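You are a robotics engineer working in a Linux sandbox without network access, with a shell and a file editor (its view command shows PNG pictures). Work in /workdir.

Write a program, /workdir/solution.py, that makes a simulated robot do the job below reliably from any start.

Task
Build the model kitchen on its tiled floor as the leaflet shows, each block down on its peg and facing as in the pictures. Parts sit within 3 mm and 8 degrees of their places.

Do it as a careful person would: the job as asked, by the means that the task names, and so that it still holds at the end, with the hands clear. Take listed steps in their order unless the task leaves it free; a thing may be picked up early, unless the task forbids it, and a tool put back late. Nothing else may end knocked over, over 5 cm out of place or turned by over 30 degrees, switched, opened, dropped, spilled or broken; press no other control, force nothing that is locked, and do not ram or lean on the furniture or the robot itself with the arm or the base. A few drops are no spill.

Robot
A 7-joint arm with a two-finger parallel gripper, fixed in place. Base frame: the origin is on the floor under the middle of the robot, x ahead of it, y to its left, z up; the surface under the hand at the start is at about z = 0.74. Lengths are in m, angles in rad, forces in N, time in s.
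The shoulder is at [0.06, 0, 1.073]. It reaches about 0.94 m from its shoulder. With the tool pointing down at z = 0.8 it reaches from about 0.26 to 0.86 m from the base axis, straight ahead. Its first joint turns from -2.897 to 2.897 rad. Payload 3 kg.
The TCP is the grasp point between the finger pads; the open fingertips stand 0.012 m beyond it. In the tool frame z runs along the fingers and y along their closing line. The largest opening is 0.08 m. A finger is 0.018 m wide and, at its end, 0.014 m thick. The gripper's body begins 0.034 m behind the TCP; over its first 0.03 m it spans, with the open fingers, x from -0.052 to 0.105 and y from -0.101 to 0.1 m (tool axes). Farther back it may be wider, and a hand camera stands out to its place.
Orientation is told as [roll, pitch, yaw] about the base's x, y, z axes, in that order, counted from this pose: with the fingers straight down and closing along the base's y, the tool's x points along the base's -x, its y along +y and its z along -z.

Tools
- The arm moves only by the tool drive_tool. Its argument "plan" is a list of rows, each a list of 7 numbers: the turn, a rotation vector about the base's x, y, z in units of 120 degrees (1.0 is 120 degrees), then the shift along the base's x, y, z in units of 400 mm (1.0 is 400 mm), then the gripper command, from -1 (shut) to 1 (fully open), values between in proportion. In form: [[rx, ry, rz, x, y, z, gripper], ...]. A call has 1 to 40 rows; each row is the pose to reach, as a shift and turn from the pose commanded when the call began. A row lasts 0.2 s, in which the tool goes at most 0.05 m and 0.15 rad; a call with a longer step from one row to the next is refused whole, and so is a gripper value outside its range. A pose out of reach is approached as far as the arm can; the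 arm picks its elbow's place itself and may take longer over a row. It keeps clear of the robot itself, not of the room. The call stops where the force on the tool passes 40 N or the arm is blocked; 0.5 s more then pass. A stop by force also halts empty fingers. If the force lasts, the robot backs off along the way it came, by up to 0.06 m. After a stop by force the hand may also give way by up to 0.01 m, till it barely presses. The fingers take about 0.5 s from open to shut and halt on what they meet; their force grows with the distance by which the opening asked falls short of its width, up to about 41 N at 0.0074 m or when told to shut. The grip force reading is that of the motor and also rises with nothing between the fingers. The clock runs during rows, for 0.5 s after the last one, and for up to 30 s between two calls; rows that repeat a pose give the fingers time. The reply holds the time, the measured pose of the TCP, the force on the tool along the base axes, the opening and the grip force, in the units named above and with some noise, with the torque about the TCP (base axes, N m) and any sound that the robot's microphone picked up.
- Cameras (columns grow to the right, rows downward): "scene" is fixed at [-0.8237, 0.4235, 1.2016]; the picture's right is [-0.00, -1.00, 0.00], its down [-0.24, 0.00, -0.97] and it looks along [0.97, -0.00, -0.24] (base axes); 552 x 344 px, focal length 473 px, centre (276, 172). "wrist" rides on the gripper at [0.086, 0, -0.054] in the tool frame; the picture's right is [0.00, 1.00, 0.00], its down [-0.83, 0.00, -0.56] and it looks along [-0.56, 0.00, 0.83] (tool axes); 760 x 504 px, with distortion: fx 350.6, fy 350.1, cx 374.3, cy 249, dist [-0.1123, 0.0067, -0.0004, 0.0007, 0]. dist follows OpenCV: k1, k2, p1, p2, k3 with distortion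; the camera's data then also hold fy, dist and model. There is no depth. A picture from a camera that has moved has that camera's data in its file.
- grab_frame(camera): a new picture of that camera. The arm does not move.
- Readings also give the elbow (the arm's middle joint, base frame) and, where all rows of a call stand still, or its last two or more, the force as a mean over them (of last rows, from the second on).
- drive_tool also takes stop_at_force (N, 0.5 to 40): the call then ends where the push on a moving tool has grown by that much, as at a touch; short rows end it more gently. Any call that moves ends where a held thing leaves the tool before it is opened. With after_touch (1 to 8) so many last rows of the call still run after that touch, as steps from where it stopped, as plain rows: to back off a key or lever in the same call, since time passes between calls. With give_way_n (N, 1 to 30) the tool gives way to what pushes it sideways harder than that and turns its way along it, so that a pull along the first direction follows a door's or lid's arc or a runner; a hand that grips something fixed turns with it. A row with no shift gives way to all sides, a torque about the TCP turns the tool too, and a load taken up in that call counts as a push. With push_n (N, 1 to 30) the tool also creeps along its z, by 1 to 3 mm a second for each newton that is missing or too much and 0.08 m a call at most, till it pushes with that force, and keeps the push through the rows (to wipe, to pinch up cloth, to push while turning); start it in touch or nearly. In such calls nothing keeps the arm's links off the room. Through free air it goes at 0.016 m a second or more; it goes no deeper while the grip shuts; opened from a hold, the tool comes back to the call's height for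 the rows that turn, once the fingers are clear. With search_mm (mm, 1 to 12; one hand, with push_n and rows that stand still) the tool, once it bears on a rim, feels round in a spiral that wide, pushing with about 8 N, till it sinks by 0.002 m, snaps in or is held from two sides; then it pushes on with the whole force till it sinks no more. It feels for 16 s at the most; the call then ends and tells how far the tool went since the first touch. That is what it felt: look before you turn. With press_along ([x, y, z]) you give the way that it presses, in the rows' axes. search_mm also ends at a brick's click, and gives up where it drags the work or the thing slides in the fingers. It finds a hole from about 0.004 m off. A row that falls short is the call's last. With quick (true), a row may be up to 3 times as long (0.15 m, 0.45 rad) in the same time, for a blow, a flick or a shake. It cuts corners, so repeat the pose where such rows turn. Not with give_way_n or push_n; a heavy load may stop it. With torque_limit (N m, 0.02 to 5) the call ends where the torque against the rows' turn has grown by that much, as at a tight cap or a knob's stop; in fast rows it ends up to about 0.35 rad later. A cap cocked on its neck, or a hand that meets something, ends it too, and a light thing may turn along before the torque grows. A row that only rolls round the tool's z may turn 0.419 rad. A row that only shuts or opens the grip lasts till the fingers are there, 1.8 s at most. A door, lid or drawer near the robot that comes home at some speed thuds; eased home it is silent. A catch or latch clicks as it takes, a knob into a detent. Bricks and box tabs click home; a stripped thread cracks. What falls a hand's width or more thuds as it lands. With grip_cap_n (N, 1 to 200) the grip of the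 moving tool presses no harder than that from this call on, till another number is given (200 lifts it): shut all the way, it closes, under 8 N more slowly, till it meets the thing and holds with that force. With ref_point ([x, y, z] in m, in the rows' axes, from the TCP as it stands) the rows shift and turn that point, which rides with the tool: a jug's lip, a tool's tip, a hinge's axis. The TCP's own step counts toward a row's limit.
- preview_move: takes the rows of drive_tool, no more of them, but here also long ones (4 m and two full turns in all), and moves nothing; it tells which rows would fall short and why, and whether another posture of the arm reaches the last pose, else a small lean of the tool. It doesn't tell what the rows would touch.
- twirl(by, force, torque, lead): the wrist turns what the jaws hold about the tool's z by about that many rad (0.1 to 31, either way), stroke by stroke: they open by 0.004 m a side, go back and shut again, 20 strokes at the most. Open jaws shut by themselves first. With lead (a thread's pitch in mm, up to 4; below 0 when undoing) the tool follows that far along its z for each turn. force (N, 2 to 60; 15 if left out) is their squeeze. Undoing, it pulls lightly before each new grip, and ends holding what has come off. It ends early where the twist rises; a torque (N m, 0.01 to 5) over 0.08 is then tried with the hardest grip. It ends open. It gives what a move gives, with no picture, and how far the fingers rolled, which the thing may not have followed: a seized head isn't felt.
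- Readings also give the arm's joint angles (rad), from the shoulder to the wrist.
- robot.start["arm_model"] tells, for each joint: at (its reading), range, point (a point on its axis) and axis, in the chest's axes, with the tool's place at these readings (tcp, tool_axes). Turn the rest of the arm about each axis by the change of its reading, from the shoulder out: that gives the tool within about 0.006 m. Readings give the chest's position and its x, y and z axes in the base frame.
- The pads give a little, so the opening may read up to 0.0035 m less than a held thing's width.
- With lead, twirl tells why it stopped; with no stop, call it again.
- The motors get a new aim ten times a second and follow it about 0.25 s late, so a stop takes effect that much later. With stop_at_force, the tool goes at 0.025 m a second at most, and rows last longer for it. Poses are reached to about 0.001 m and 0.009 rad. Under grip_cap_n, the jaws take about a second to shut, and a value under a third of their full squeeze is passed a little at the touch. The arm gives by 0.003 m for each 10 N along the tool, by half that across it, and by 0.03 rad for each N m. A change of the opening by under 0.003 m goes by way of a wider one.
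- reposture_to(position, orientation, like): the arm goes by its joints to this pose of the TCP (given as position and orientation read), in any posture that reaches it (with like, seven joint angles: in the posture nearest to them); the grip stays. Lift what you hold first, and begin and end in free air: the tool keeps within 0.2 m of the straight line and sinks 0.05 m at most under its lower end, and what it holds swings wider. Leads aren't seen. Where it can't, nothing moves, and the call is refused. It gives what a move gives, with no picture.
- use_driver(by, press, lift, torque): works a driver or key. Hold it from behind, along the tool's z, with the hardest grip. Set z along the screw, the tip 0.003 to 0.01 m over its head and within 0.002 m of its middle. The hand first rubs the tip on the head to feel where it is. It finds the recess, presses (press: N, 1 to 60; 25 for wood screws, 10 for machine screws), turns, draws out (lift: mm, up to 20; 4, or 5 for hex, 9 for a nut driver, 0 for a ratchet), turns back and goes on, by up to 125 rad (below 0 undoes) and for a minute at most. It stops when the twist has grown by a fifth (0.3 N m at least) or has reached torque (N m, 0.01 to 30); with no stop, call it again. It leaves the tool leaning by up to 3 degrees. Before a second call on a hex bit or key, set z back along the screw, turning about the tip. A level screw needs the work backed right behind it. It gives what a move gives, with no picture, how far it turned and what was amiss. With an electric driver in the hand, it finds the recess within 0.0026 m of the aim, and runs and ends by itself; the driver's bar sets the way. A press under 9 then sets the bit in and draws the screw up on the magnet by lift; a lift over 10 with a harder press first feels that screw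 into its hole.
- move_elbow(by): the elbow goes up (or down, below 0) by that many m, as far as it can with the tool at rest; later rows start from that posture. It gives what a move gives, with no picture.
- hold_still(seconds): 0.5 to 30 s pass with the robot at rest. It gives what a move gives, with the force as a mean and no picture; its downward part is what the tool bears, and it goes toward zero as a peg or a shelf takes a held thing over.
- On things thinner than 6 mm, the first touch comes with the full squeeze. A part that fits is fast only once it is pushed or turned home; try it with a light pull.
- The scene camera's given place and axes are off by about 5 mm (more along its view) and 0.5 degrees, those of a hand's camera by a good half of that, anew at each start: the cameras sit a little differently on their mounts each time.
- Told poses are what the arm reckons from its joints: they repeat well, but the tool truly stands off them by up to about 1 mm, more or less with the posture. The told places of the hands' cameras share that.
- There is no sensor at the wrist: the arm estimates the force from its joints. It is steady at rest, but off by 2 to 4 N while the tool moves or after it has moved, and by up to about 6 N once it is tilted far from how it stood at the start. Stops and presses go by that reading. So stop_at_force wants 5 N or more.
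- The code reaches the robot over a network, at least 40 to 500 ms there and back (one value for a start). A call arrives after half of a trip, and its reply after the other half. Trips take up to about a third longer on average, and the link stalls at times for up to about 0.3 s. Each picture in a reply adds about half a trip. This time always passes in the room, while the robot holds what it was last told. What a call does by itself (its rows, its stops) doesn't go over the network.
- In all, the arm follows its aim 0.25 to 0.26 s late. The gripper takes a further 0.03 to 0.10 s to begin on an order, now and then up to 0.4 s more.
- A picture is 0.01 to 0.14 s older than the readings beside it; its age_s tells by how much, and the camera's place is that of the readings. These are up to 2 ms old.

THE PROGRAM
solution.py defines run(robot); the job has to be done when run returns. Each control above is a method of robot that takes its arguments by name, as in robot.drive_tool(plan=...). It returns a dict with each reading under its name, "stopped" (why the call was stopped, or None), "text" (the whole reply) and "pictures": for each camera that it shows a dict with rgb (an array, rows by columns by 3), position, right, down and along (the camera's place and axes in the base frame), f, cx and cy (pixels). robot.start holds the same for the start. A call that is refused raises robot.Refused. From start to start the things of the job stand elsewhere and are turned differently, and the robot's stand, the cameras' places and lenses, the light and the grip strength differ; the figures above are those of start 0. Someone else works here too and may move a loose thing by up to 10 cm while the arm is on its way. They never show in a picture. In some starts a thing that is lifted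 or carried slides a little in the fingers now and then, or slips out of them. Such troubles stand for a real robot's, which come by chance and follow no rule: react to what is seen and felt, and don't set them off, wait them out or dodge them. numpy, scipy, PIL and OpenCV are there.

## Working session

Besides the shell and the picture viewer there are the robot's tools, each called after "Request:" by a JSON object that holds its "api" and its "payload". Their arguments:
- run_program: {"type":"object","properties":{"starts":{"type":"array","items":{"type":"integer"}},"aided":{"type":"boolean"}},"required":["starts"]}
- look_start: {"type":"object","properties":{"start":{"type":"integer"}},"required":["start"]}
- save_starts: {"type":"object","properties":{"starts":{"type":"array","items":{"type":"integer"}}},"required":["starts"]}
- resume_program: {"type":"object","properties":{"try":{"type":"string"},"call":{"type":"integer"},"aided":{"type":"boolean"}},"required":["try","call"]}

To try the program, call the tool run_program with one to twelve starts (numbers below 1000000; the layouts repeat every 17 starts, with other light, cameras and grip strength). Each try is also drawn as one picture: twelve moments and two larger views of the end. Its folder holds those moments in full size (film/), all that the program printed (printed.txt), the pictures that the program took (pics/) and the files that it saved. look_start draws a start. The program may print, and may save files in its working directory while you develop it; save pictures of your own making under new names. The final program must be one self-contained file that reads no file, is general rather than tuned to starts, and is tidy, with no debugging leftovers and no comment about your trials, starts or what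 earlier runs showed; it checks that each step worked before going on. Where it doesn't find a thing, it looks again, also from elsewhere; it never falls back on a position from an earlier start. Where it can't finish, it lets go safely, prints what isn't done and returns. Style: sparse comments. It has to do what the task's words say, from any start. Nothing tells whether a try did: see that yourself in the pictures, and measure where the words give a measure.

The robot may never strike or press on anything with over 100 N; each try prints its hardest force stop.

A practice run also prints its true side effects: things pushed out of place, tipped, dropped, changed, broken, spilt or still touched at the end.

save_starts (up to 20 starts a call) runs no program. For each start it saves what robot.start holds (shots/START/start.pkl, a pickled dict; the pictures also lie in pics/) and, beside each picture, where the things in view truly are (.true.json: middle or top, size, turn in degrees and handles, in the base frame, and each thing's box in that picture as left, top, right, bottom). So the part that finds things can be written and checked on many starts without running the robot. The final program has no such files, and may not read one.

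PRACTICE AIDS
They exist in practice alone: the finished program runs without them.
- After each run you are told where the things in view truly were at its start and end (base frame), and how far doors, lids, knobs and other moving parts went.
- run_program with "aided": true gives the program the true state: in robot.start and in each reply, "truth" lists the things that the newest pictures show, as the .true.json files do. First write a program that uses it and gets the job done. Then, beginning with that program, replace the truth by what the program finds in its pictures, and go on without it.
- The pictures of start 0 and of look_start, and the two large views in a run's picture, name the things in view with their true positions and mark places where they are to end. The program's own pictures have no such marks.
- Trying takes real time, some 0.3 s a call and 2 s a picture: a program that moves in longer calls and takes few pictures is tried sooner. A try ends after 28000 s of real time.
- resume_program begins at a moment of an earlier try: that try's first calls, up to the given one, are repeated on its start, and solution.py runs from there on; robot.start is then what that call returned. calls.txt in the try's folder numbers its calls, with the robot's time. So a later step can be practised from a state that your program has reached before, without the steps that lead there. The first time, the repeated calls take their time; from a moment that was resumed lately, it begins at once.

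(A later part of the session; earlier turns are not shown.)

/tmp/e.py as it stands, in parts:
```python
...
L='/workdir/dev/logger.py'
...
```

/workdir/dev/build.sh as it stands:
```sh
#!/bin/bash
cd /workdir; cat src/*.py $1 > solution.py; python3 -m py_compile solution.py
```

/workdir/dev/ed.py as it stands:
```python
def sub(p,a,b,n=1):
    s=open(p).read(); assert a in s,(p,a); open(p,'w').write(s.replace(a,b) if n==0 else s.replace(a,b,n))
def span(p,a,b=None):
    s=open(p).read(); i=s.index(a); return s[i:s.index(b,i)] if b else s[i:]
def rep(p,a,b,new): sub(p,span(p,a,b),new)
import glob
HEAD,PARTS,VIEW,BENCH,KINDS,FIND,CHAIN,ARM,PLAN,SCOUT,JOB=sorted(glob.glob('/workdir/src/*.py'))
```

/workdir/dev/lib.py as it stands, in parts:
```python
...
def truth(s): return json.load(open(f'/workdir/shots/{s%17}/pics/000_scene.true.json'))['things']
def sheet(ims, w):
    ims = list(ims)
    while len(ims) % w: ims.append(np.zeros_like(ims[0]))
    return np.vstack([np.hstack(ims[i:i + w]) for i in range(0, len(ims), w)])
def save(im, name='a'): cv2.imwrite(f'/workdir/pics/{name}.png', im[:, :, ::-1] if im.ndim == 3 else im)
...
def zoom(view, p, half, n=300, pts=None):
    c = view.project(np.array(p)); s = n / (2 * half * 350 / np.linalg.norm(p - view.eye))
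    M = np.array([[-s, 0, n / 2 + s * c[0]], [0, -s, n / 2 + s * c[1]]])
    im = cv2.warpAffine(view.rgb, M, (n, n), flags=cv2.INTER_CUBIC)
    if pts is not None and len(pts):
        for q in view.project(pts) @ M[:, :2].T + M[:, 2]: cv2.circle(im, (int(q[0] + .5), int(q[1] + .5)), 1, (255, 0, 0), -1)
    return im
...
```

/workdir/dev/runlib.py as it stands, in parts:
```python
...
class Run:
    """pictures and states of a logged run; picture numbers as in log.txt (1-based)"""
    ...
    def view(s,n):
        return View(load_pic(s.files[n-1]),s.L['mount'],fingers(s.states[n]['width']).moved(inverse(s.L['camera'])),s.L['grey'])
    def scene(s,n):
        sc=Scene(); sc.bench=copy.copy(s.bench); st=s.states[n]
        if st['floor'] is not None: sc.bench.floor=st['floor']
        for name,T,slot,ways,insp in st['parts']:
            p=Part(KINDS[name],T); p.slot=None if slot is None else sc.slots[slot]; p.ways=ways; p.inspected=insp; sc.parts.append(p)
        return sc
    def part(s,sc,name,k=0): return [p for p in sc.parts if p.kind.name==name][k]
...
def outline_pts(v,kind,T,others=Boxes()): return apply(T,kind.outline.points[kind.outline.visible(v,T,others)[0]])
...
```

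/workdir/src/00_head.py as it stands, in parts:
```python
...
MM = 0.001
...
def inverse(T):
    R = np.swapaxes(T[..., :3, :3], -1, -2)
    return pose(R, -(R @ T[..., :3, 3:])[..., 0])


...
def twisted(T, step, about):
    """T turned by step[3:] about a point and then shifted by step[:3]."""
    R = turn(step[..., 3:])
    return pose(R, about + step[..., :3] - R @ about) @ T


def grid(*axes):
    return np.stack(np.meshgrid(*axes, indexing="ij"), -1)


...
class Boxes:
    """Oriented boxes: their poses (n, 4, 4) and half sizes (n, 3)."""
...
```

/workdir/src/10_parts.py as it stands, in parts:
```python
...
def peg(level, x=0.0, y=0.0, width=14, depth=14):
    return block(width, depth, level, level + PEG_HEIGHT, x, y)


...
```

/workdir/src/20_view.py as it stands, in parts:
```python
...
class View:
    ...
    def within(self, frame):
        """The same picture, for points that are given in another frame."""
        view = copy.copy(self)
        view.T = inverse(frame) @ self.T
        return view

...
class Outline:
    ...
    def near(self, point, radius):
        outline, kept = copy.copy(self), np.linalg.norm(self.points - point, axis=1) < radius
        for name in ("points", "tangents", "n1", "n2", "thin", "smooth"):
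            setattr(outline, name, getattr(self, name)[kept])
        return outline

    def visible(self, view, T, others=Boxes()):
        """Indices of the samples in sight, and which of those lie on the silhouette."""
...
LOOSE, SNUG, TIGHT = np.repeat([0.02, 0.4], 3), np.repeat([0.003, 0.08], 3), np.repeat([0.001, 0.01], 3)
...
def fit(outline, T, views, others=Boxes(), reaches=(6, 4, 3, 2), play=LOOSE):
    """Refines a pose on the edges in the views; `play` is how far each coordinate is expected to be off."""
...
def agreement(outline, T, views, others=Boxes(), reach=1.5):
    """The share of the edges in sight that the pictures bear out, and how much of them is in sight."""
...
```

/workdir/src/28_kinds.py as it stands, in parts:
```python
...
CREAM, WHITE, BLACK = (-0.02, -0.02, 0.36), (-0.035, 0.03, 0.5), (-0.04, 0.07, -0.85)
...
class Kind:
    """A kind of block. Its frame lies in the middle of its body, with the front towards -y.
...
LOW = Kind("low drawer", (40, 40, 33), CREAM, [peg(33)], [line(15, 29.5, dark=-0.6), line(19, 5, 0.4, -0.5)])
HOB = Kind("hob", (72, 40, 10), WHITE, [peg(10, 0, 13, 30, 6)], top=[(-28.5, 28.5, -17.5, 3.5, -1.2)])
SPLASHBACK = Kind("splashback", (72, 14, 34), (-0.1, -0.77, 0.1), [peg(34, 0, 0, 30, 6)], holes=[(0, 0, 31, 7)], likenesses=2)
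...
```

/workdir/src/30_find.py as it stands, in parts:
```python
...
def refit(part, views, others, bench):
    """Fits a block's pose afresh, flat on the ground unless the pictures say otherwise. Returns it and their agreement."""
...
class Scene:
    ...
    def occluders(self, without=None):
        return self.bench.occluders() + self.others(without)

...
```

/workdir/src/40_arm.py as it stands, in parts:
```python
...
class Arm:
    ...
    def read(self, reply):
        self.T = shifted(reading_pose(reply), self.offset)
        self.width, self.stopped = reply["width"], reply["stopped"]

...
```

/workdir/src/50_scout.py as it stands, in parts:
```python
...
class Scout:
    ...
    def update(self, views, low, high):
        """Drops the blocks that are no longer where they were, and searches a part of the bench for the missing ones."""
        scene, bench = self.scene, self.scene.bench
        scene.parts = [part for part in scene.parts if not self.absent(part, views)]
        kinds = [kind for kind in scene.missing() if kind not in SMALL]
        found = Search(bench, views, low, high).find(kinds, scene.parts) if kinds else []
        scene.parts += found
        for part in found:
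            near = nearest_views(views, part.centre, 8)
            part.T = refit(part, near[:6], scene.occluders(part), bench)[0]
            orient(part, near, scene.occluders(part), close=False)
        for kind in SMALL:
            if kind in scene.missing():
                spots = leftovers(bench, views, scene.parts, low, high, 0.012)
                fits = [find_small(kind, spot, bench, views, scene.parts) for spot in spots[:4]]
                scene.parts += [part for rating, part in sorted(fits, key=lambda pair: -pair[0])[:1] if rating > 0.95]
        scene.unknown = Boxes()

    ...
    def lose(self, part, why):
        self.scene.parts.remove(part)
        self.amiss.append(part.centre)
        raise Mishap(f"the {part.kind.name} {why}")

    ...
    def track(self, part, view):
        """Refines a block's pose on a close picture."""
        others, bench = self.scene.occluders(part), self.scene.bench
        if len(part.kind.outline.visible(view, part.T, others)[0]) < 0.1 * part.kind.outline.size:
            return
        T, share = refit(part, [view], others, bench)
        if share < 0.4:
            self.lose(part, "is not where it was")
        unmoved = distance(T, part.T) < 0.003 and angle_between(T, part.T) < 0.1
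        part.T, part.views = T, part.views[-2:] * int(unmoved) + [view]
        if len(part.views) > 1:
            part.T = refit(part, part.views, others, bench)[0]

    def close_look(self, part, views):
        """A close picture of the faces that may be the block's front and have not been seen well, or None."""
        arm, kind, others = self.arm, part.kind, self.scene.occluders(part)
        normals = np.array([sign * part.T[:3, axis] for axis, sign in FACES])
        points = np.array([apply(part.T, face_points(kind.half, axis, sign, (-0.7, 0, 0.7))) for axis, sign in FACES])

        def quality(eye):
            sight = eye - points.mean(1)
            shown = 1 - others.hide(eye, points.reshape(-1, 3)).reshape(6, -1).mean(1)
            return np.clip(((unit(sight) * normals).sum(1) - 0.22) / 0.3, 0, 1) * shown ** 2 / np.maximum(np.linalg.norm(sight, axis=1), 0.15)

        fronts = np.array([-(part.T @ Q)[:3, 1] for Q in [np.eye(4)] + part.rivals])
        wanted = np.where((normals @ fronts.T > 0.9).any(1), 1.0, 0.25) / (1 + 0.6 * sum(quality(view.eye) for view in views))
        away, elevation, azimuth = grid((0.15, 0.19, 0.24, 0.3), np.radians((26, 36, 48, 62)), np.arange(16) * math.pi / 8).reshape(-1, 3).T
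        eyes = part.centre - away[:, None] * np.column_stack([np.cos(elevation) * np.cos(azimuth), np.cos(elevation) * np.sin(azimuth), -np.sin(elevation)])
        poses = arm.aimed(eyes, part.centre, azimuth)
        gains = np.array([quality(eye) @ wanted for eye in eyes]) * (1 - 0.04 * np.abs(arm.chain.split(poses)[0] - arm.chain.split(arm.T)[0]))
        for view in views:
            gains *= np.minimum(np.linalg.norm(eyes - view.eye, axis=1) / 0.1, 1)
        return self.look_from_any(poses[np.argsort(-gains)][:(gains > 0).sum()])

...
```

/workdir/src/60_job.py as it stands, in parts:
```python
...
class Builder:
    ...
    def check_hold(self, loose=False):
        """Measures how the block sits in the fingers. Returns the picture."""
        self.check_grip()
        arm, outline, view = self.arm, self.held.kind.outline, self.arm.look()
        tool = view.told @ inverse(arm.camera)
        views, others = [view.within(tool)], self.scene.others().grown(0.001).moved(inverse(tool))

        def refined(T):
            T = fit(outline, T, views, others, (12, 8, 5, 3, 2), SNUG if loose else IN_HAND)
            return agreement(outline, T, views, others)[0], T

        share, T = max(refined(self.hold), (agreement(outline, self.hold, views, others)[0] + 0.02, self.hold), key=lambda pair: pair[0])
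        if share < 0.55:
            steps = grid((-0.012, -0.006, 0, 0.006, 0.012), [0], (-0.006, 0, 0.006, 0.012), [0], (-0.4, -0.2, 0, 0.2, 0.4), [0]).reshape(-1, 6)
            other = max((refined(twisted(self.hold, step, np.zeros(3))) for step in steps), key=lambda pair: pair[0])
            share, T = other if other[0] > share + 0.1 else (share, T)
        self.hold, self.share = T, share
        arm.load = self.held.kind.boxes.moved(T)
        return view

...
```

View /workdir/pics/a.png

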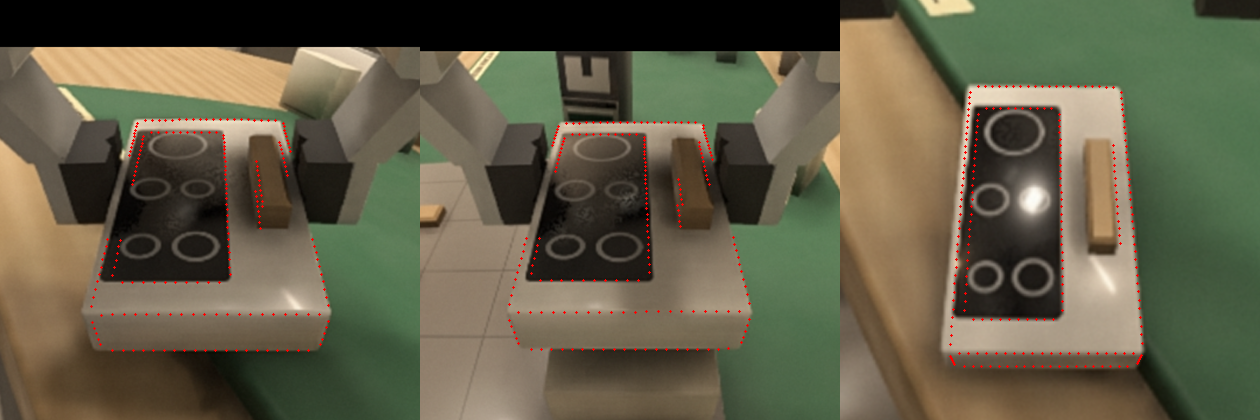

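```bash
cd /workdir && awk '/# take/{name=$3" "$4; match($0,/grasp\(w[0-9]+/); w=substr($0,RSTART+6,RLENGTH-6); f=1} f&&/# check_hold/{print name,w,last; f=0} / w 0/{match($0,/ w [0-9.]+/); last=substr($0,RSTART,RLENGTH)}' runs/013_start0/log.txt | tr '\n' ';'; cat > /tmp/a.py <<'EOF'
exec(open('/workdir/dev/runlib.py').read())
print([(t['name'],t['size']) for t in truth(0) if 'hob' in t['name'] or 'wide' in t['name']])
R=Run('013_start0'); H=R.states[43]['hold']; p=R.part(R.scene(42),'hob')
sets=[[R.view(41)],[R.view(42)]]+[[v.within(v.told@inverse(R.L['camera']))] for v in (R.view(43),R.view(44))]
Ts=[p.T,p.T,H,H]
def mk(x):
    w,d,h,py,pw,pd,a,c,e=x
    return Kind('hob',(w,d,h),WHITE,[peg(h,0,py,pw,pd)],top=[(-a,a,c,e,-1.2)])
def f(x,Ts):
    K=mk(x); Ts=[fit(K.outline,T,V,Boxes(),(4,2,2),SNUG) for T,V in zip(Ts,sets)]
    return np.mean([agreement(K.outline,T,V,reach=1.2)[0] for T,V in zip(Ts,sets)]),Ts
for x in ([72,40,10,13,30,6,28.5,-17.5,3.5],[72,42,10,13,30,6,28.5,-19,4.5]):
  x=np.array(x,float); b,U=f(x,Ts)
  for st in (1,1,.5,.5,.25):
    for i in range(len(x)):
        for s in (1,-1):
            y=x.copy(); y[i]+=s*st; c,W=f(y,U)
            if c>b: b,U,x=c,W,y; break
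  print(round(b,3),x,(U[2]-H)[:3,3]*1000,(U[3]-H)[:3,3]*1000)
K=mk(x); save(sheet([zoom(V[0],T[:3,3],.045,315,outline_pts(V[0],K,T)) for V,T in zip(sets,U)],4))
EOF
python3 /tmp/a.py
```

```text
<island top w54  w 0.0534;<wide drawer w40  w 0.0397;<low drawer w40  w 0.0394;<low drawer w40  w 0.0394;<hob (-254.2,-122.3,-11.6 w40  w 0.0394;<splashback (-286.7,254.1,-8.7 w14  w 0.0134;<hood (-413.4,158.9,3.0 w58  w 0.0576;<oven (-390.1,242.7,10.3 w40  w 0.0397;<coffee machine w40  w 0.0397;<cupboard (-154.1,160.7,7.4 w40  w 0.0394;<cupboard (-444.9,102.8,7.2 w40  w 0.0394;<fridge (387.6,-118.0,58.2 w40  w 0.0397;<fridge (-79.9,61.8,73.7 w40  w 0.0397;<larder (315.8,-29.0,59.2 w40  w 0.0397;<larder (393.0,-3.2,59.0 w40  w 0.0397;<island unit w50  w 0.0496;<island unit w50  w 0.0496;<island unit w50  w 0.0499;<island unit w14  w 0.0131;<island unit w46  w 0.0458;<island top w54  w 0.0534;<tap (411.9,67.2,-8.7 w14  w 0.0134;[('wide drawer block', [0.072, 0.04, 0.058]), ('hob worktop block', [0.072, 0.04, 0.016])]
0.77 [ 74.5  39.5  10.   12.5  30.    6.   29.5 -17.5   3.5] [-0.473  -0.3537 -0.7726] [-0.5139 -0.3031 -0.717 ]
0.868 [ 73.75  41.25  10.    13.    31.25   6.    29.5  -19.     4.  ] [-0.2233  0.3285 -0.8767] [-0.2657  0.3607 -0.846 ]
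```

View /workdir/pics/a.png

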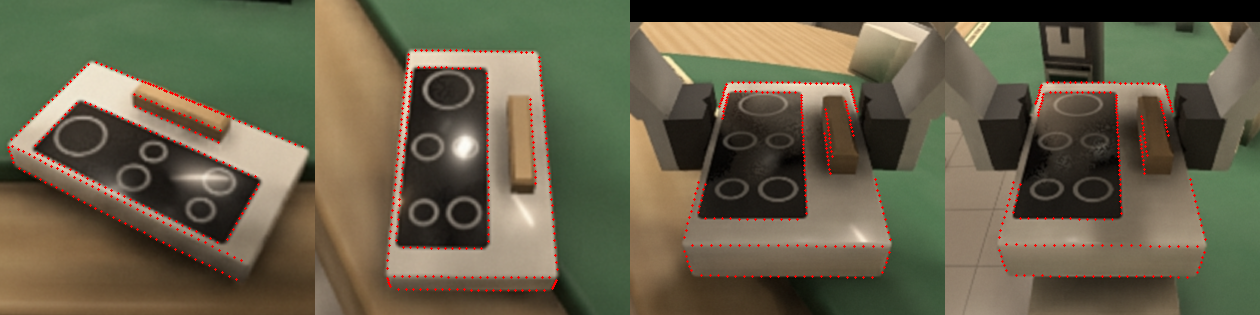

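```bash
cd /workdir && cat > /tmp/e.py <<'EOF'
exec(open('/workdir/dev/ed.py').read())
sub(KINDS,"top=[(-28.5, 28.5, -17.5, 3.5, -1.2)]","top=[(-28.7, 28.7, -18.5, 3.9, -1.2)]")
sub(KINDS,"peg(10, 0, 13, 30, 6)","peg(10, 0, 13, 30, 6)")
rep(SCOUT,"        T, share = refit(part, [view], others, bench)","    def close_look",'''        T, share = refit(part, [view], others, bench)
        unmoved = agreement(outline, fit(outline, part.T, [view], others, (5, 3, 2), TIGHT), [view], others)[0]
        if max(share, unmoved) < 0.4:
            self.lose(part, "is not where it was")
        if share > unmoved + 0.1:
            part.T, part.views = T, []
        part.views = part.views[-2:] + [view]
        part.T = refit(part, part.views, others, bench)[0]

''')
sub(SCOUT,'''        others, bench = self.scene.occluders(part), self.scene.bench
        if len(part.kind.outline.visible(view, part.T, others)[0]) < 0.1 * part.kind.outline.size:''','''        outline, others, bench = part.kind.outline, self.scene.occluders(part), self.scene.bench
        if len(outline.visible(view, part.T, others)[0]) < 0.1 * outline.size:''')
sub(SCOUT,'''close=False)
''','''close=False)
            part.views = near[1::-1]
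''')
rep(JOB,"        share, T = max(refined(self.hold)","        self.hold, self.share",'''        share, T = agreement(outline, self.hold, views, others)[0] + 0.02, self.hold
        for enough, margin, xs, zs, angles in ((0.95, 0, (-3, 0, 3), (-3, 0, 3), [0]), (0.6, 0.08, range(-12, 13, 6), range(-6, 19, 6), np.arange(-3, 4) / 5)):
            if share < enough:
                steps = grid(np.multiply(xs, MM), [0], np.multiply(zs, MM), [0], angles, [0]).reshape(-1, 6)
                other = max((refined(twisted(self.hold, step, np.zeros(3))) for step in steps), key=lambda pair: pair[0])
                share, T = other if other[0] > share + margin else (share, T)
''')
EOF
python3 /tmp/e.py; dev/build.sh dev/logger.py; cat /tmp/o1 /tmp/o2
```

```text
(no output)
```

Request:
{"api": "run_program", "payload": {"starts": [1,2,3,4,10,11], "aided": true}}

```text
start 1: the program ran to its end; ended at 1175 s after 604 calls; force stops 0; side effects: none; picture: runs/014_start1/film.png
truly, at the start (base frame, m): model floor middle [0.505, 0.333, 0.76], turned -46.0 degrees; wide drawer block middle [0.307, 0.477, 0.779], turned 6.0 degrees; hob worktop block middle [0.181, 0.635, 0.758], turned 47.0 degrees; splashback block middle [0.551, 0.537, 0.77], turned -64.0 degrees; cooker hood block middle [0.227, 0.424, 0.772], turned -112.0 degrees; low drawer block middle [0.49, 0.671, 0.764], turned 26.0 degrees; double oven block middle [0.131, 0.572, 0.788], turned 96.0 degrees; top cupboard block middle [0.234, 0.604, 0.772], turned -152.0 degrees; tall larder block middle [0.861, 0.336, 0.813], turned -83.0 degrees; low drawer block middle [0.236, 0.73, 0.765], turned 12.0 degrees; coffee machine block middle [0.325, 0.769, 0.788], turned -151.0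 degrees; top cupboard block middle [0.413, 0.579, 0.772], turned -144.0 degrees; tall larder block middle [0.708, 0.123, 0.823], turned 148.0 degrees; tall fridge block middle [0.652, 0.176, 0.823], turned 140.0 degrees; island unit block middle [0.749, 0.039, 0.778], turned -53.0 degrees; island unit block middle [0.686, -0.008, 0.778], turned 85.0 degrees
truly, at the end (base frame, m): model floor middle [0.505, 0.333, 0.76], turned -46.0 degrees; wide drawer block middle [0.564, 0.361, 0.794], turned -46.0 degrees; hob worktop block middle [0.564, 0.361, 0.825], turned -46.0 degrees; splashback block middle [0.573, 0.371, 0.847], turned 134.0 degrees; cooker hood block middle [0.57, 0.368, 0.886], turned -46.0 degrees; low drawer block middle [0.524, 0.402, 0.784], turned -46.0 degrees; double oven block middle [0.524, 0.402, 0.836], turned -46.0 degrees; top cupboard block middle [0.605, 0.32, 0.89], turned -46.0 degrees; tall larder block middle [0.467, 0.461, 0.838], turned -46.0 degrees; coffee machine block middle [0.604, 0.32, 0.836], turned -46.0 degrees; top cupboard block middle [0.523, 0.402, 0.89], turned -45.0 degrees; tall larder block middle [0.632, 0.291, 0.838], turned -46.0 degrees; tall fridge block middle [0.495, 0.432, 0.838], turned -46.0 degrees; island unit block middle [0.448, 0.32, 0.793], turned -46.0 degrees; island unit block middle [0.412, 0.356, 0.793], turned -46.0 degrees; island unit block middle [0.484, 0.283, 0.793], turned -46.0 degrees
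Trying again: the hob could not be reached.
Trying again: the larder slipped out of the fingers.
Trying again: the island unit slipped out of the fingers.
Stopped: no way was found to bring the scale to its place. Not in place: scale.
t=1175 cpu=187 pics=167 open=1

start 2: the program ran to its end; ended at 1123 s after 587 calls; force stops 0; side effects: none; picture: runs/014_start2/film.png
truly, at the start (base frame, m): model floor middle [0.556, -0.066, 0.76], turned -91.0 degrees; wide drawer block middle [0.626, 0.426, 0.76], turned -169.0 degrees; hob worktop block middle [0.46, 0.275, 0.758], turned -146.0 degrees; splashback block middle [0.61, 0.161, 0.77], turned 160.0 degrees; cooker hood block middle [0.482, 0.364, 0.775], turned 24.0 degrees; low drawer block middle [0.431, 0.179, 0.767], turned 46.0 degrees; double oven block middle [0.797, 0.325, 0.782], turned 23.0 degrees; top cupboard block middle [0.631, 0.261, 0.772], turned 46.0 degrees; tall larder block middle [0.487, -0.305, 0.823], turned -71.0 degrees; low drawer block middle [0.419, 0.022, 0.765], turned 84.0 degrees; coffee machine block middle [0.722, 0.338, 0.788], turned 30.0 degrees; top cupboard block middle [0.75, 0.219, 0.772], turned -65.0 degrees; tall larder block middle [0.672, -0.34, 0.823], turned -147.0 degrees; tall fridge block middle [0.546, -0.623, 0.76], turned 90.0 degrees; island unit block middle [0.741, -0.258, 0.778], turned -82.0 degrees; island unit block middle [0.561, -0.336, 0.778], turned -77.0 degrees
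truly, at the end (base frame, m): model floor middle [0.556, -0.066, 0.76], turned -91.0 degrees; wide drawer block middle [0.618, -0.089, 0.794], turned -92.0 degrees; hob worktop block middle [0.617, -0.089, 0.825], turned -92.0 degrees; splashback block middle [0.63, -0.09, 0.847], turned 88.0 degrees; cooker hood block middle [0.626, -0.089, 0.886], turned -92.0 degrees; low drawer block middle [0.616, -0.146, 0.784], turned -92.0 degrees; double oven block middle [0.618, -0.032, 0.836], turned -92.0 degrees; top cupboard block middle [0.617, -0.146, 0.89], turned -92.0 degrees; tall larder block middle [0.621, 0.05, 0.838], turned -91.0 degrees; low drawer block middle [0.619, -0.032, 0.784], turned -92.0 degrees; coffee machine block middle [0.616, -0.146, 0.836], turned -92.0 degrees; top cupboard block middle [0.618, -0.032, 0.89], turned -92.0 degrees; tall larder block middle [0.615, -0.186, 0.838], turned -91.0 degrees; tall fridge block middle [0.62, 0.009, 0.838], turned -91.0 degrees; island unit block middle [0.506, -0.035, 0.793], turned -92.0 degrees; island unit block middle [0.508, 0.016, 0.793], turned -92.0 degrees
Trying again: the island top could not be reached.
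Trying again: the island top could not be reached.
Trying again: the island top could not be reached.
The kitchen is built.
t=1123 cpu=183 pics=162 open=0

start 3: the program ran to its end; ended at 564 s after 241 calls; force stops 0; side effects: none; picture: runs/014_start3/film.png
truly, at the start (base frame, m): model floor middle [0.402, 0.232, 0.76], turned -45.0 degrees; wide drawer block middle [0.12, 0.311, 0.773], turned -45.0 degrees; hob worktop block middle [0.086, 0.458, 0.758], turned -170.0 degrees; splashback block middle [0.163, 0.438, 0.77], turned 42.0 degrees; cooker hood block middle [0.173, 0.693, 0.751], turned 64.0 degrees; low drawer block middle [0.324, 0.641, 0.759], turned 155.0 degrees; double oven block middle [0.385, 0.584, 0.778], turned -180.0 degrees; top cupboard block middle [0.157, 0.503, 0.772], turned 104.0 degrees; tall larder block middle [0.711, 0.237, 0.813], turned -133.0 degrees; low drawer block middle [0.221, 0.357, 0.769], turned 67.0 degrees; coffee machine block middle [0.105, 0.646, 0.76], turned -27.0 degrees; top cupboard block middle [0.319, 0.448, 0.772], turned 137.0 degrees; tall larder block middle [0.84, 0.122, 0.813], turned 0.0 degrees; tall fridge block middle [0.73, 0.04, 0.823], turned -59.0 degrees; island unit block middle [0.629, -0.096, 0.778], turned 31.0 degrees; island unit block middle [0.627, 0.248, 0.778], turned -65.0 degrees
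truly, at the end (base frame, m): model floor middle [0.402, 0.232, 0.76], turned -45.0 degrees; wide drawer block middle [0.46, 0.261, 0.794], turned -45.0 degrees; hob worktop block middle [0.461, 0.261, 0.825], turned -45.0 degrees; splashback block middle [0.47, 0.271, 0.847], turned -45.0 degrees; cooker hood block middle [0.467, 0.268, 0.886], turned -45.0 degrees; low drawer block middle [0.5, 0.221, 0.784], turned -45.0 degrees; double oven block middle [0.385, 0.584, 0.778], turned -180.0 degrees; top cupboard block middle [0.157, 0.503, 0.772], turned 104.0 degrees; tall larder block middle [0.711, 0.237, 0.813], turned -133.0 degrees; low drawer block middle [0.42, 0.302, 0.784], turned -45.0 degrees; coffee machine block middle [0.105, 0.646, 0.76], turned -27.0 degrees; top cupboard block middle [0.319, 0.448, 0.772], turned 137.0 degrees; tall larder block middle [0.84, 0.122, 0.813], turned 0.0 degrees; tall fridge block middle [0.73, 0.04, 0.823], turned -59.0 degrees; island unit block middle [0.629, -0.096, 0.778], turned 31.0 degrees; island unit block middle [0.627, 0.248, 0.778], turned -65.0 degrees
Trying again: the low drawer slipped out of the fingers.
Trying again: the arm did not get where it was sent.
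Trying again: the arm did not get where it was sent.
Trying again: the arm did not get where it was sent.
Trying again: the arm did not get where it was sent.
Trying again: the arm did not get where it was sent.
Stopped: DEV abort. Not in place: oven, coffee machine, cupboard, cupboard, fridge, larder, larder, island unit, island unit, island unit, island top, tap, scale.
t=564 cpu=136 pics=67 open=13

start 4: the program ran to its end; ended at 1964 s after 926 calls; force stops 0; side effects: none; picture: runs/014_start4/film.png
truly, at the start (base frame, m): model floor middle [0.402, 0.373, 0.76], turned -45.0 degrees; wide drawer block middle [0.223, 0.663, 0.779], turned -67.0 degrees; hob worktop block middle [0.436, 0.612, 0.758], turned -27.0 degrees; splashback block middle [0.146, 0.792, 0.747], turned 52.0 degrees; cooker hood block middle [0.209, 0.488, 0.775], turned -35.0 degrees; low drawer block middle [0.219, 0.556, 0.769], turned 22.0 degrees; double oven block middle [0.245, 0.844, 0.783], turned -44.0 degrees; top cupboard block middle [0.342, 0.677, 0.772], turned -106.0 degrees; tall larder block middle [0.852, 0.329, 0.76], turned 57.0 degrees; low drawer block middle [0.11, 0.704, 0.769], turned 115.0 degrees; coffee machine block middle [0.094, 0.616, 0.788], turned 116.0 degrees; top cupboard block middle [0.319, 0.79, 0.762], turned -140.0 degrees; tall larder block middle [0.734, 0.411, 0.81], turned -145.0 degrees; tall fridge block middle [0.806, -0.003, 0.76], turned 140.0 degrees; island unit block middle [0.788, 0.313, 0.768], turned -122.0 degrees; island unit block middle [0.624, 0.049, 0.778], turned 172.0 degrees
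truly, at the end (base frame, m): model floor middle [0.402, 0.373, 0.76], turned -45.0 degrees; wide drawer block middle [0.46, 0.403, 0.794], turned -45.0 degrees; hob worktop block middle [0.46, 0.403, 0.825], turned -45.0 degrees; splashback block middle [0.47, 0.412, 0.847], turned 135.0 degrees; cooker hood block middle [0.467, 0.409, 0.886], turned -45.0 degrees; low drawer block middle [0.42, 0.443, 0.784], turned -45.0 degrees; double oven block middle [0.42, 0.442, 0.836], turned -45.0 degrees; top cupboard block middle [0.42, 0.443, 0.89], turned -45.0 degrees; tall larder block middle [0.361, 0.501, 0.838], turned -45.0 degrees; low drawer block middle [0.5, 0.362, 0.784], turned -45.0 degrees; coffee machine block middle [0.501, 0.362, 0.836], turned -45.0 degrees; top cupboard block middle [0.501, 0.362, 0.89], turned -45.0 degrees; tall larder block middle [0.529, 0.333, 0.838], turned -45.0 degrees; tall fridge block middle [0.391, 0.472, 0.838], turned -45.0 degrees; island unit block middle [0.381, 0.323, 0.793], turned -45.0 degrees; island unit block middle [0.309, 0.395, 0.793], turned -46.0 degrees
Trying again: the wide drawer is not where it was.
Trying again: the coffee machine slipped out of the fingers.
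Trying again: the larder lies otherwise than it seemed.
Trying again: the tap did not go down.
Trying again: the tap did not go down.
Trying again: the tap did not go down.
The kitchen is built.
t=1964 cpu=340 pics=280 open=0

start 10: the program ran to its end; ended at 518 s after 222 calls; force stops 0; side effects: none; picture: runs/014_start10/film.png
truly, at the start (base frame, m): model floor middle [0.472, 0.303, 0.76], turned -45.0 degrees; wide drawer block middle [0.245, 0.366, 0.779], turned -11.0 degrees; hob worktop block middle [0.289, 0.572, 0.758], turned 169.0 degrees; splashback block middle [0.108, 0.559, 0.77], turned 103.0 degrees; cooker hood block middle [0.271, 0.754, 0.773], turned -1.0 degrees; low drawer block middle [0.437, 0.535, 0.769], turned -139.0 degrees; double oven block middle [0.445, 0.645, 0.778], turned -127.0 degrees; top cupboard block middle [0.513, 0.564, 0.769], turned 147.0 degrees; tall larder block middle [0.78, 0.38, 0.813], turned -42.0 degrees; low drawer block middle [0.197, 0.639, 0.769], turned 165.0 degrees; coffee machine block middle [0.378, 0.75, 0.778], turned 173.0 degrees; top cupboard block middle [0.325, 0.443, 0.772], turned -163.0 degrees; tall larder block middle [0.751, 0.191, 0.823], turned 45.0 degrees; tall fridge block middle [0.835, 0.221, 0.823], turned -154.0 degrees; island unit block middle [0.875, 0.044, 0.774], turned -133.0 degrees; island unit block middle [0.644, 0.173, 0.778], turned -1.0 degrees
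truly, at the end (base frame, m): model floor middle [0.472, 0.303, 0.76], turned -45.0 degrees; wide drawer block middle [0.531, 0.332, 0.794], turned -45.0 degrees; hob worktop block middle [0.531, 0.331, 0.825], turned -45.0 degrees; splashback block middle [0.54, 0.34, 0.847], turned 135.0 degrees; cooker hood block middle [0.538, 0.337, 0.886], turned -45.0 degrees; low drawer block middle [0.491, 0.372, 0.784], turned -45.0 degrees; double oven block middle [0.491, 0.372, 0.836], turned -45.0 degrees; top cupboard block middle [0.513, 0.564, 0.769], turned 147.0 degrees; tall larder block middle [0.78, 0.38, 0.813], turned -42.0 degrees; low drawer block middle [0.571, 0.292, 0.784], turned -45.0 degrees; coffee machine block middle [0.378, 0.75, 0.778], turned 173.0 degrees; top cupboard block middle [0.325, 0.443, 0.772], turned -163.0 degrees; tall larder block middle [0.751, 0.191, 0.823], turned 45.0 degrees; tall fridge block middle [0.835, 0.221, 0.823], turned -154.0 degrees; island unit block middle [0.875, 0.044, 0.774], turned -133.0 degrees; island unit block middle [0.644, 0.173, 0.778], turned -1.0 degrees
Trying again: the arm did not get where it was sent.
Trying again: the arm did not get where it was sent.
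Trying again: the arm did not get where it was sent.
Trying again: the arm did not get where it was sent.
Trying again: the arm did not get where it was sent.
Stopped: DEV abort. Not in place: coffee machine, cupboard, cupboard, fridge, larder, larder, island unit, island unit, island unit, island top, tap, scale.
t=518 cpu=137 pics=61 open=12

start 11: the program ran to its end; ended at 826 s after 405 calls; force stops 0; side effects: none; picture: runs/014_start11/film.png
truly, at the start (base frame, m): model floor middle [0.402, 0.444, 0.76], turned -45.0 degrees; wide drawer block middle [0.218, 0.54, 0.779], turned 59.0 degrees; hob worktop block middle [0.151, 0.683, 0.758], turned -151.0 degrees; splashback block middle [0.29, 0.352, 0.76], turned -46.0 degrees; cooker hood block middle [0.024, 0.605, 0.765], turned 134.0 degrees; low drawer block middle [0.247, 0.638, 0.769], turned -20.0 degrees; double oven block middle [0.496, 0.589, 0.788], turned 177.0 degrees; top cupboard block middle [0.115, 0.762, 0.772], turned -119.0 degrees; tall larder block middle [0.741, 0.478, 0.81], turned -41.0 degrees; low drawer block middle [0.187, 0.788, 0.769], turned -23.0 degrees; coffee machine block middle [0.06, 0.716, 0.788], turned -163.0 degrees; top cupboard block middle [0.469, 0.694, 0.767], turned -72.0 degrees; tall larder block middle [0.574, 0.516, 0.823], turned 43.0 degrees; tall fridge block middle [0.885, 0.146, 0.76], turned -131.0 degrees; island unit block middle [0.652, 0.266, 0.778], turned -149.0 degrees; island unit block middle [0.802, 0.325, 0.778], turned -162.0 degrees
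truly, at the end (base frame, m): model floor middle [0.402, 0.444, 0.76], turned -45.0 degrees; wide drawer block middle [0.46, 0.474, 0.794], turned -45.0 degrees; hob worktop block middle [0.459, 0.474, 0.825], turned -45.0 degrees; splashback block middle [0.468, 0.483, 0.847], turned 135.0 degrees; cooker hood block middle [0.466, 0.48, 0.886], turned -44.0 degrees; low drawer block middle [0.42, 0.514, 0.784], turned -45.0 degrees; double oven block middle [0.42, 0.514, 0.836], turned -45.0 degrees; top cupboard block middle [0.501, 0.432, 0.89], turned -47.0 degrees; tall larder block middle [0.056, 0.678, 0.823], turned 75.0 degrees; low drawer block middle [0.501, 0.433, 0.784], turned -45.0 degrees; coffee machine block middle [0.501, 0.432, 0.836], turned -45.0 degrees; top cupboard block middle [0.42, 0.514, 0.89], turned -45.0 degrees; tall larder block middle [0.361, 0.572, 0.838], turned -45.0 degrees; tall fridge block middle [0.391, 0.542, 0.838], turned -45.0 degrees; island unit block middle [0.664, 0.266, 0.778], turned -129.0 degrees; island unit block middle [0.802, 0.325, 0.778], turned -162.0 degrees
Trying again: the larder did not go down.
Trying again: the larder did not go down.
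Trying again: the larder did not go down.
Trying again: the larder did not go down.
Trying again: the island unit is no longer where it was.
Trying again: the tap is no longer where it was.
Trying again: the arm did not get where it was sent.
Trying again: the larder did not go down.
Stopped: DEV abort. Not in place: larder, island unit, island unit, island unit, island top, tap, scale.
t=826 cpu=159 pics=108 open=7
```

```bash
cd /workdir; cat /tmp/plan.out | cut -c1-420; grep -m1 -B7 -A14 'did not get' runs/014_start3/log.txt | cut -c1-230
```

```text
17 85s ! isl>(258,90):6.0/0/0 isl>(189,-69):0.6/15/15 isl>(-180,-79):9.2/16/30 islP:7.7/0/0 isl:4.5/0/0 sca:3.6/19/30
18 92s ! isl>(-589,-69):6.6/0/0 hob>(-509,20)P:9.5/15/15 lar>(110,170):1.2/30/30 isl>(30,-9):6.5/15/15 islP:5.8/0/0 isl>(300,-19):1.6/4/15 isl:4.4/0/0 sca>(230,50):5.4/45/45
19 60s wid>(2,0):2.3/30/41 fri>(542,-79):4.8/15/15 fri:3.6/30/60 isl>(62,-49):6.5/0/0 islP:6.1/0/0 isl>(-247,110)P:15.1/15/15 isl:3.9/0/0
20 85s ! isl>(251,-39):6.6/15/15 hoo>(-388,-79):6.6/0/0 hoo:3.4/60/30 ove>(-118,160):1.3/0/0 cof>(-408,130):2.5/45/45 isl>(251,100):1.0/15/15 isl>(-188,-49):8.8/0/0 islP:8.1/0/0 isl>(181,-79):1.5/0/0 isl:4.1/0/0 tap>(381,20):8.6/0/0 tap>(381,20):4.5/30/42
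21 271s ! isl>(240,-39):5.4/0/0 ove>(-169,170):2.9/27/45 spl>(-349,140):9.7/15/15 spl>(90,-49):5.4/30/60 fri>(510,60):2.5/15/67 lar>(120,170):1.7/7/45 lar>(540,-39)SKEW:7.2/30/30 isl>(30,-9):6.5/15/15 islP:5.8/0/0 isl:3.9/0/0
22 273s ! isl>(-571,-89):7.1/0/0 ! sca>(178,-79):3.3/0/0 low:3.2/15/15 cof>(-351,130):1.2/15/15 isl>(28,-9):6.9/0/0 islP:5.6/0/0 isl>(288,70):1.7/1/15 isl:4.3/0/0 tap>(378,-19)H:4.3/0/0
23 137s low>(357,-80)SKEW:4.0/15/15 isl>(67,-52):7.1/15/15 islP:6.2/0/0 isl>(-302,-34):1.7/2/15 isl:4.4/0/0
24 125s ! isl>(240,20)P:15.1/0/0 ! tap>(160,-79)H:4.2/0/0 low>(-119,150):0.9/0/0 low>(-189,-39):2.6/15/15 ove>(-349,70):6.7/30/30 ove>(-349,70):2.2/30/60 isl>(70,-49):8.1/30/30 islP:6.3/0/0 isl:4.0/0/0 sca:4.4/15/15
25 84s ! isl>(-259,80)P:14.8/0/0 spl>(-339,-79):3.5/15/64 ove>(-399,100):4.6/15/15 isl>(30,-9):6.5/15/15 islP:5.8/0/0 isl:4.7/0/0
26 100s ! isl>(-561,60):7.2/0/0 ove>(-91,160):0.8/0/0 low>(-291,160):1.0/0/0 spl>(498,-80):9.6/15/15 spl:4.7/45/45 isl>(268,60):1.8/17/30 lar>(338,130):7.5/15/15 lar>(368,129):1.8/30/60 isl>(28,-9):6.1/15/15 islP:5.6/0/0 isl:4.4/0/0
27 61s ! isl>(-329,-20):5.7/0/0 lar>(99,170):1.5/13/45 isl>(30,-9):6.5/15/15 islP:5.8/0/0 isl>(260,30):1.9/12/30 isl:4.0/0/0 tap>(259,60)H:8.3/30/30
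28 71s low:4.1/30/30 ove>(-221,80):2.4/15/15 fri>(588,-49):5.2/30/30 fri>(408,20):2.3/30/60 lar>(88,170):1.6/21/60 isl>(28,-9):6.2/15/15 islP:5.6/0/0 isl>(238,120):1.6/15/15 STUCK island top r=0.864 [-0.003  -0.1838  0.983   0.7514] 0.7530677778044588 inf
29 60s ! isl>(297,-79):6.1/0/0 low:3.1/45/45 isl>(247,50):0.7/15/15 isl>(27,-9):6.3/15/15 islP:5.5/0/0 isl:4.0/0/0
30 42s ! isl>(540,-79):6.3/0/0 ove>(-409,-49):3.6/45/45 isl>(30,-9):6.7/15/15 islP:5.8/0/0 isl:4.4/0/0 tap>(370,-9):9.7/15/15 tap>(370,-9):4.2/45/27
31 63s ! isl>(-250,110)P:13.8/0/0 low>(-140,150):1.7/34/30 cup>(-380,100):2.4/45/45 isl>(289,60):0.9/15/15 fri>(-300,-69):9.3/45/45 fri>(-210,-59):1.7/30/60 isl>(29,-9):6.2/15/15 islP:5.7/0/0 isl:4.3/0/0 sca:3.2/30/30
32 52s lar>(539,-69):6.1/30/30 lar:3.3/30/60 isl>(89,-49):7.7/25/30 islP:6.8/0/0 isl>(299,-19):1.4/0/0 isl>(218,70)P:16.2/15/15 isl:4.0/0/0
33 46s ! isl>(-560,-79):6.5/0/0 low:3.2/15/15 hoo>(-190,-29):4.1/15/62 isl>(-180,-79):0.9/15/15 isl>(29,-9):7.0/15/15 islP:5.7/0/0 isl:4.3/0/0 tap>(359,-69):9.5/0/0 tap>(359,-69):4.2/45/27
  223 t=520 cpu=117 n=16  [0.3778, 0.4998, 0.8609] w 0.0796 F [1.2, 1.7, -0.5] q 1.7 0.8 -1.0 1.9 -1.8 -0.6 2.1  
  224 t=521 cpu=117 n=6  [0.3772, 0.5014, 0.8588] w 0.0796 F [0.4, 0.2, -0.9] q 1.7 0.8 -1.0 1.9 -1.8 -0.6 2.1  
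  225 t=522 cpu=117 n=19  [0.3772, 0.5021, 0.858] w 0.0796 F [1.7, 0.8, -1.4] q 1.7 0.8 -1.0 1.9 -1.8 -0.6 2.1  
  226 t=524 cpu=117 n=24  [0.3791, 0.5095, 0.8574] w 0.0796 F [0.1, 0.5, -1.2] q 1.6 0.8 -0.9 1.8 -2.0 -0.6 2.1  
  227 t=525 cpu=117 n=12  [0.3783, 0.5096, 0.8557] w 0.0796 F [1.4, 1.6, -0.6] q 1.6 0.8 -0.9 1.8 -2.0 -0.6 2.1  
# take <oven (-261.1,237.1,10.2 y-134.8 t0.5) riv2> grasp(w40 c1.00 at[ 0.  0. 12.] z[ 0.  0. -1.] x[1. 0. 0.])
  228 t=532 cpu=122 n=17  [0.3782, 0.5095, 0.8548] w 0.0616 F [0.9, 0.8, 0.3] q 1.6 0.8 -0.9 1.8 -2.0 -0.6 2.1  
# !! travel the arm did not get where it was sent
  229 t=534 cpu=122 n=7 {'stop_at_force': 8} [0.3777, 0.5082, 0.8706] w 0.0616 F [0.7, 1.3, -1.2] q 1.6 0.8 -0.9 1.8 -2.0 -0.6 2.1  
  230 t=536 cpu=122 n=3 {'stop_at_force': 8} [0.3771, 0.5075, 0.8745] w 0.0616 F [1.4, 1.6, -1.9] q 1.6 0.8 -0.9 1.8 -2.0 -0.6 2.1  
# take <oven (-261.1,237.1,10.2 y-134.8 t0.5) riv2> grasp(w40 c1.00 at[ 0.  0. 12.] z[ 0.  0. -1.] x[1. 0. 0.])
  231 t=541 cpu=126 n=17  [0.3775, 0.5071, 0.8733] w 0.0616 F [0.7, 1.9, -1.1] q 1.6 0.8 -0.9 1.8 -2.0 -0.6 2.1  
# !! travel the arm did not get where it was sent
  232 t=542 cpu=126 n=7 {'stop_at_force': 8} [0.3775, 0.5053, 0.8897] w 0.0616 F [-0.2, 1.9, -1.4] q 1.7 0.7 -0.9 1.9 -2.0 -0.6 2.1  
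  233 t=544 cpu=126 n=3 {'stop_at_force': 8} [0.3767, 0.5049, 0.8933] w 0.0616 F [0.7, 1.4, -1.3] q 1.7 0.7 -0.9 1.9 -2.0 -0.6 2.1  
# take <oven (-261.1,237.1,10.2 y-134.8 t0.5) riv2> grasp(w40 c1.00 at[ 0.  0. 12.] z[ 0.  0. -1.] x[1. 0. 0.])
  234 t=548 cpu=129 n=17  [0.3774, 0.5048, 0.8919] w 0.0616 F [-0.1, 0.9, -0.9] q 1.7 0.7 -0.9 1.9 -2.0 -0.6 2.1  
# !! travel the arm did not get where it was sent
  235 t=550 cpu=129 n=7 {'stop_at_force': 8} [0.3768, 0.5034, 0.9033] w 0.0616 F [1.2, 1.7, -1.5] q 1.7 0.7 -1.0 1.9 -2.0 -0.6 2.1  
  236 t=551 cpu=129 n=4 {'stop_at_force': 8} [0.3768, 0.5028, 0.9114] w 0.0616 F [1.2, 1.9, -1.6] q 1.7 0.7 -1.0 1.9 -2.0 -0.6 2.1  
# take <oven (-261.1,237.1,10.2 y-134.8 t0.5) riv2> grasp(w40 c1.00 at[ 0.  0. 12.] z[ 0.  0. -1.] x[1. 0. 0.])
  237 t=555 cpu=132 n=17  [0.3767, 0.503, 0.909] w 0.0616 F [1.8, 1.5, -0.9] q 1.7 0.7 -1.0 1.9 -2.0 -0.6 2.1  
```

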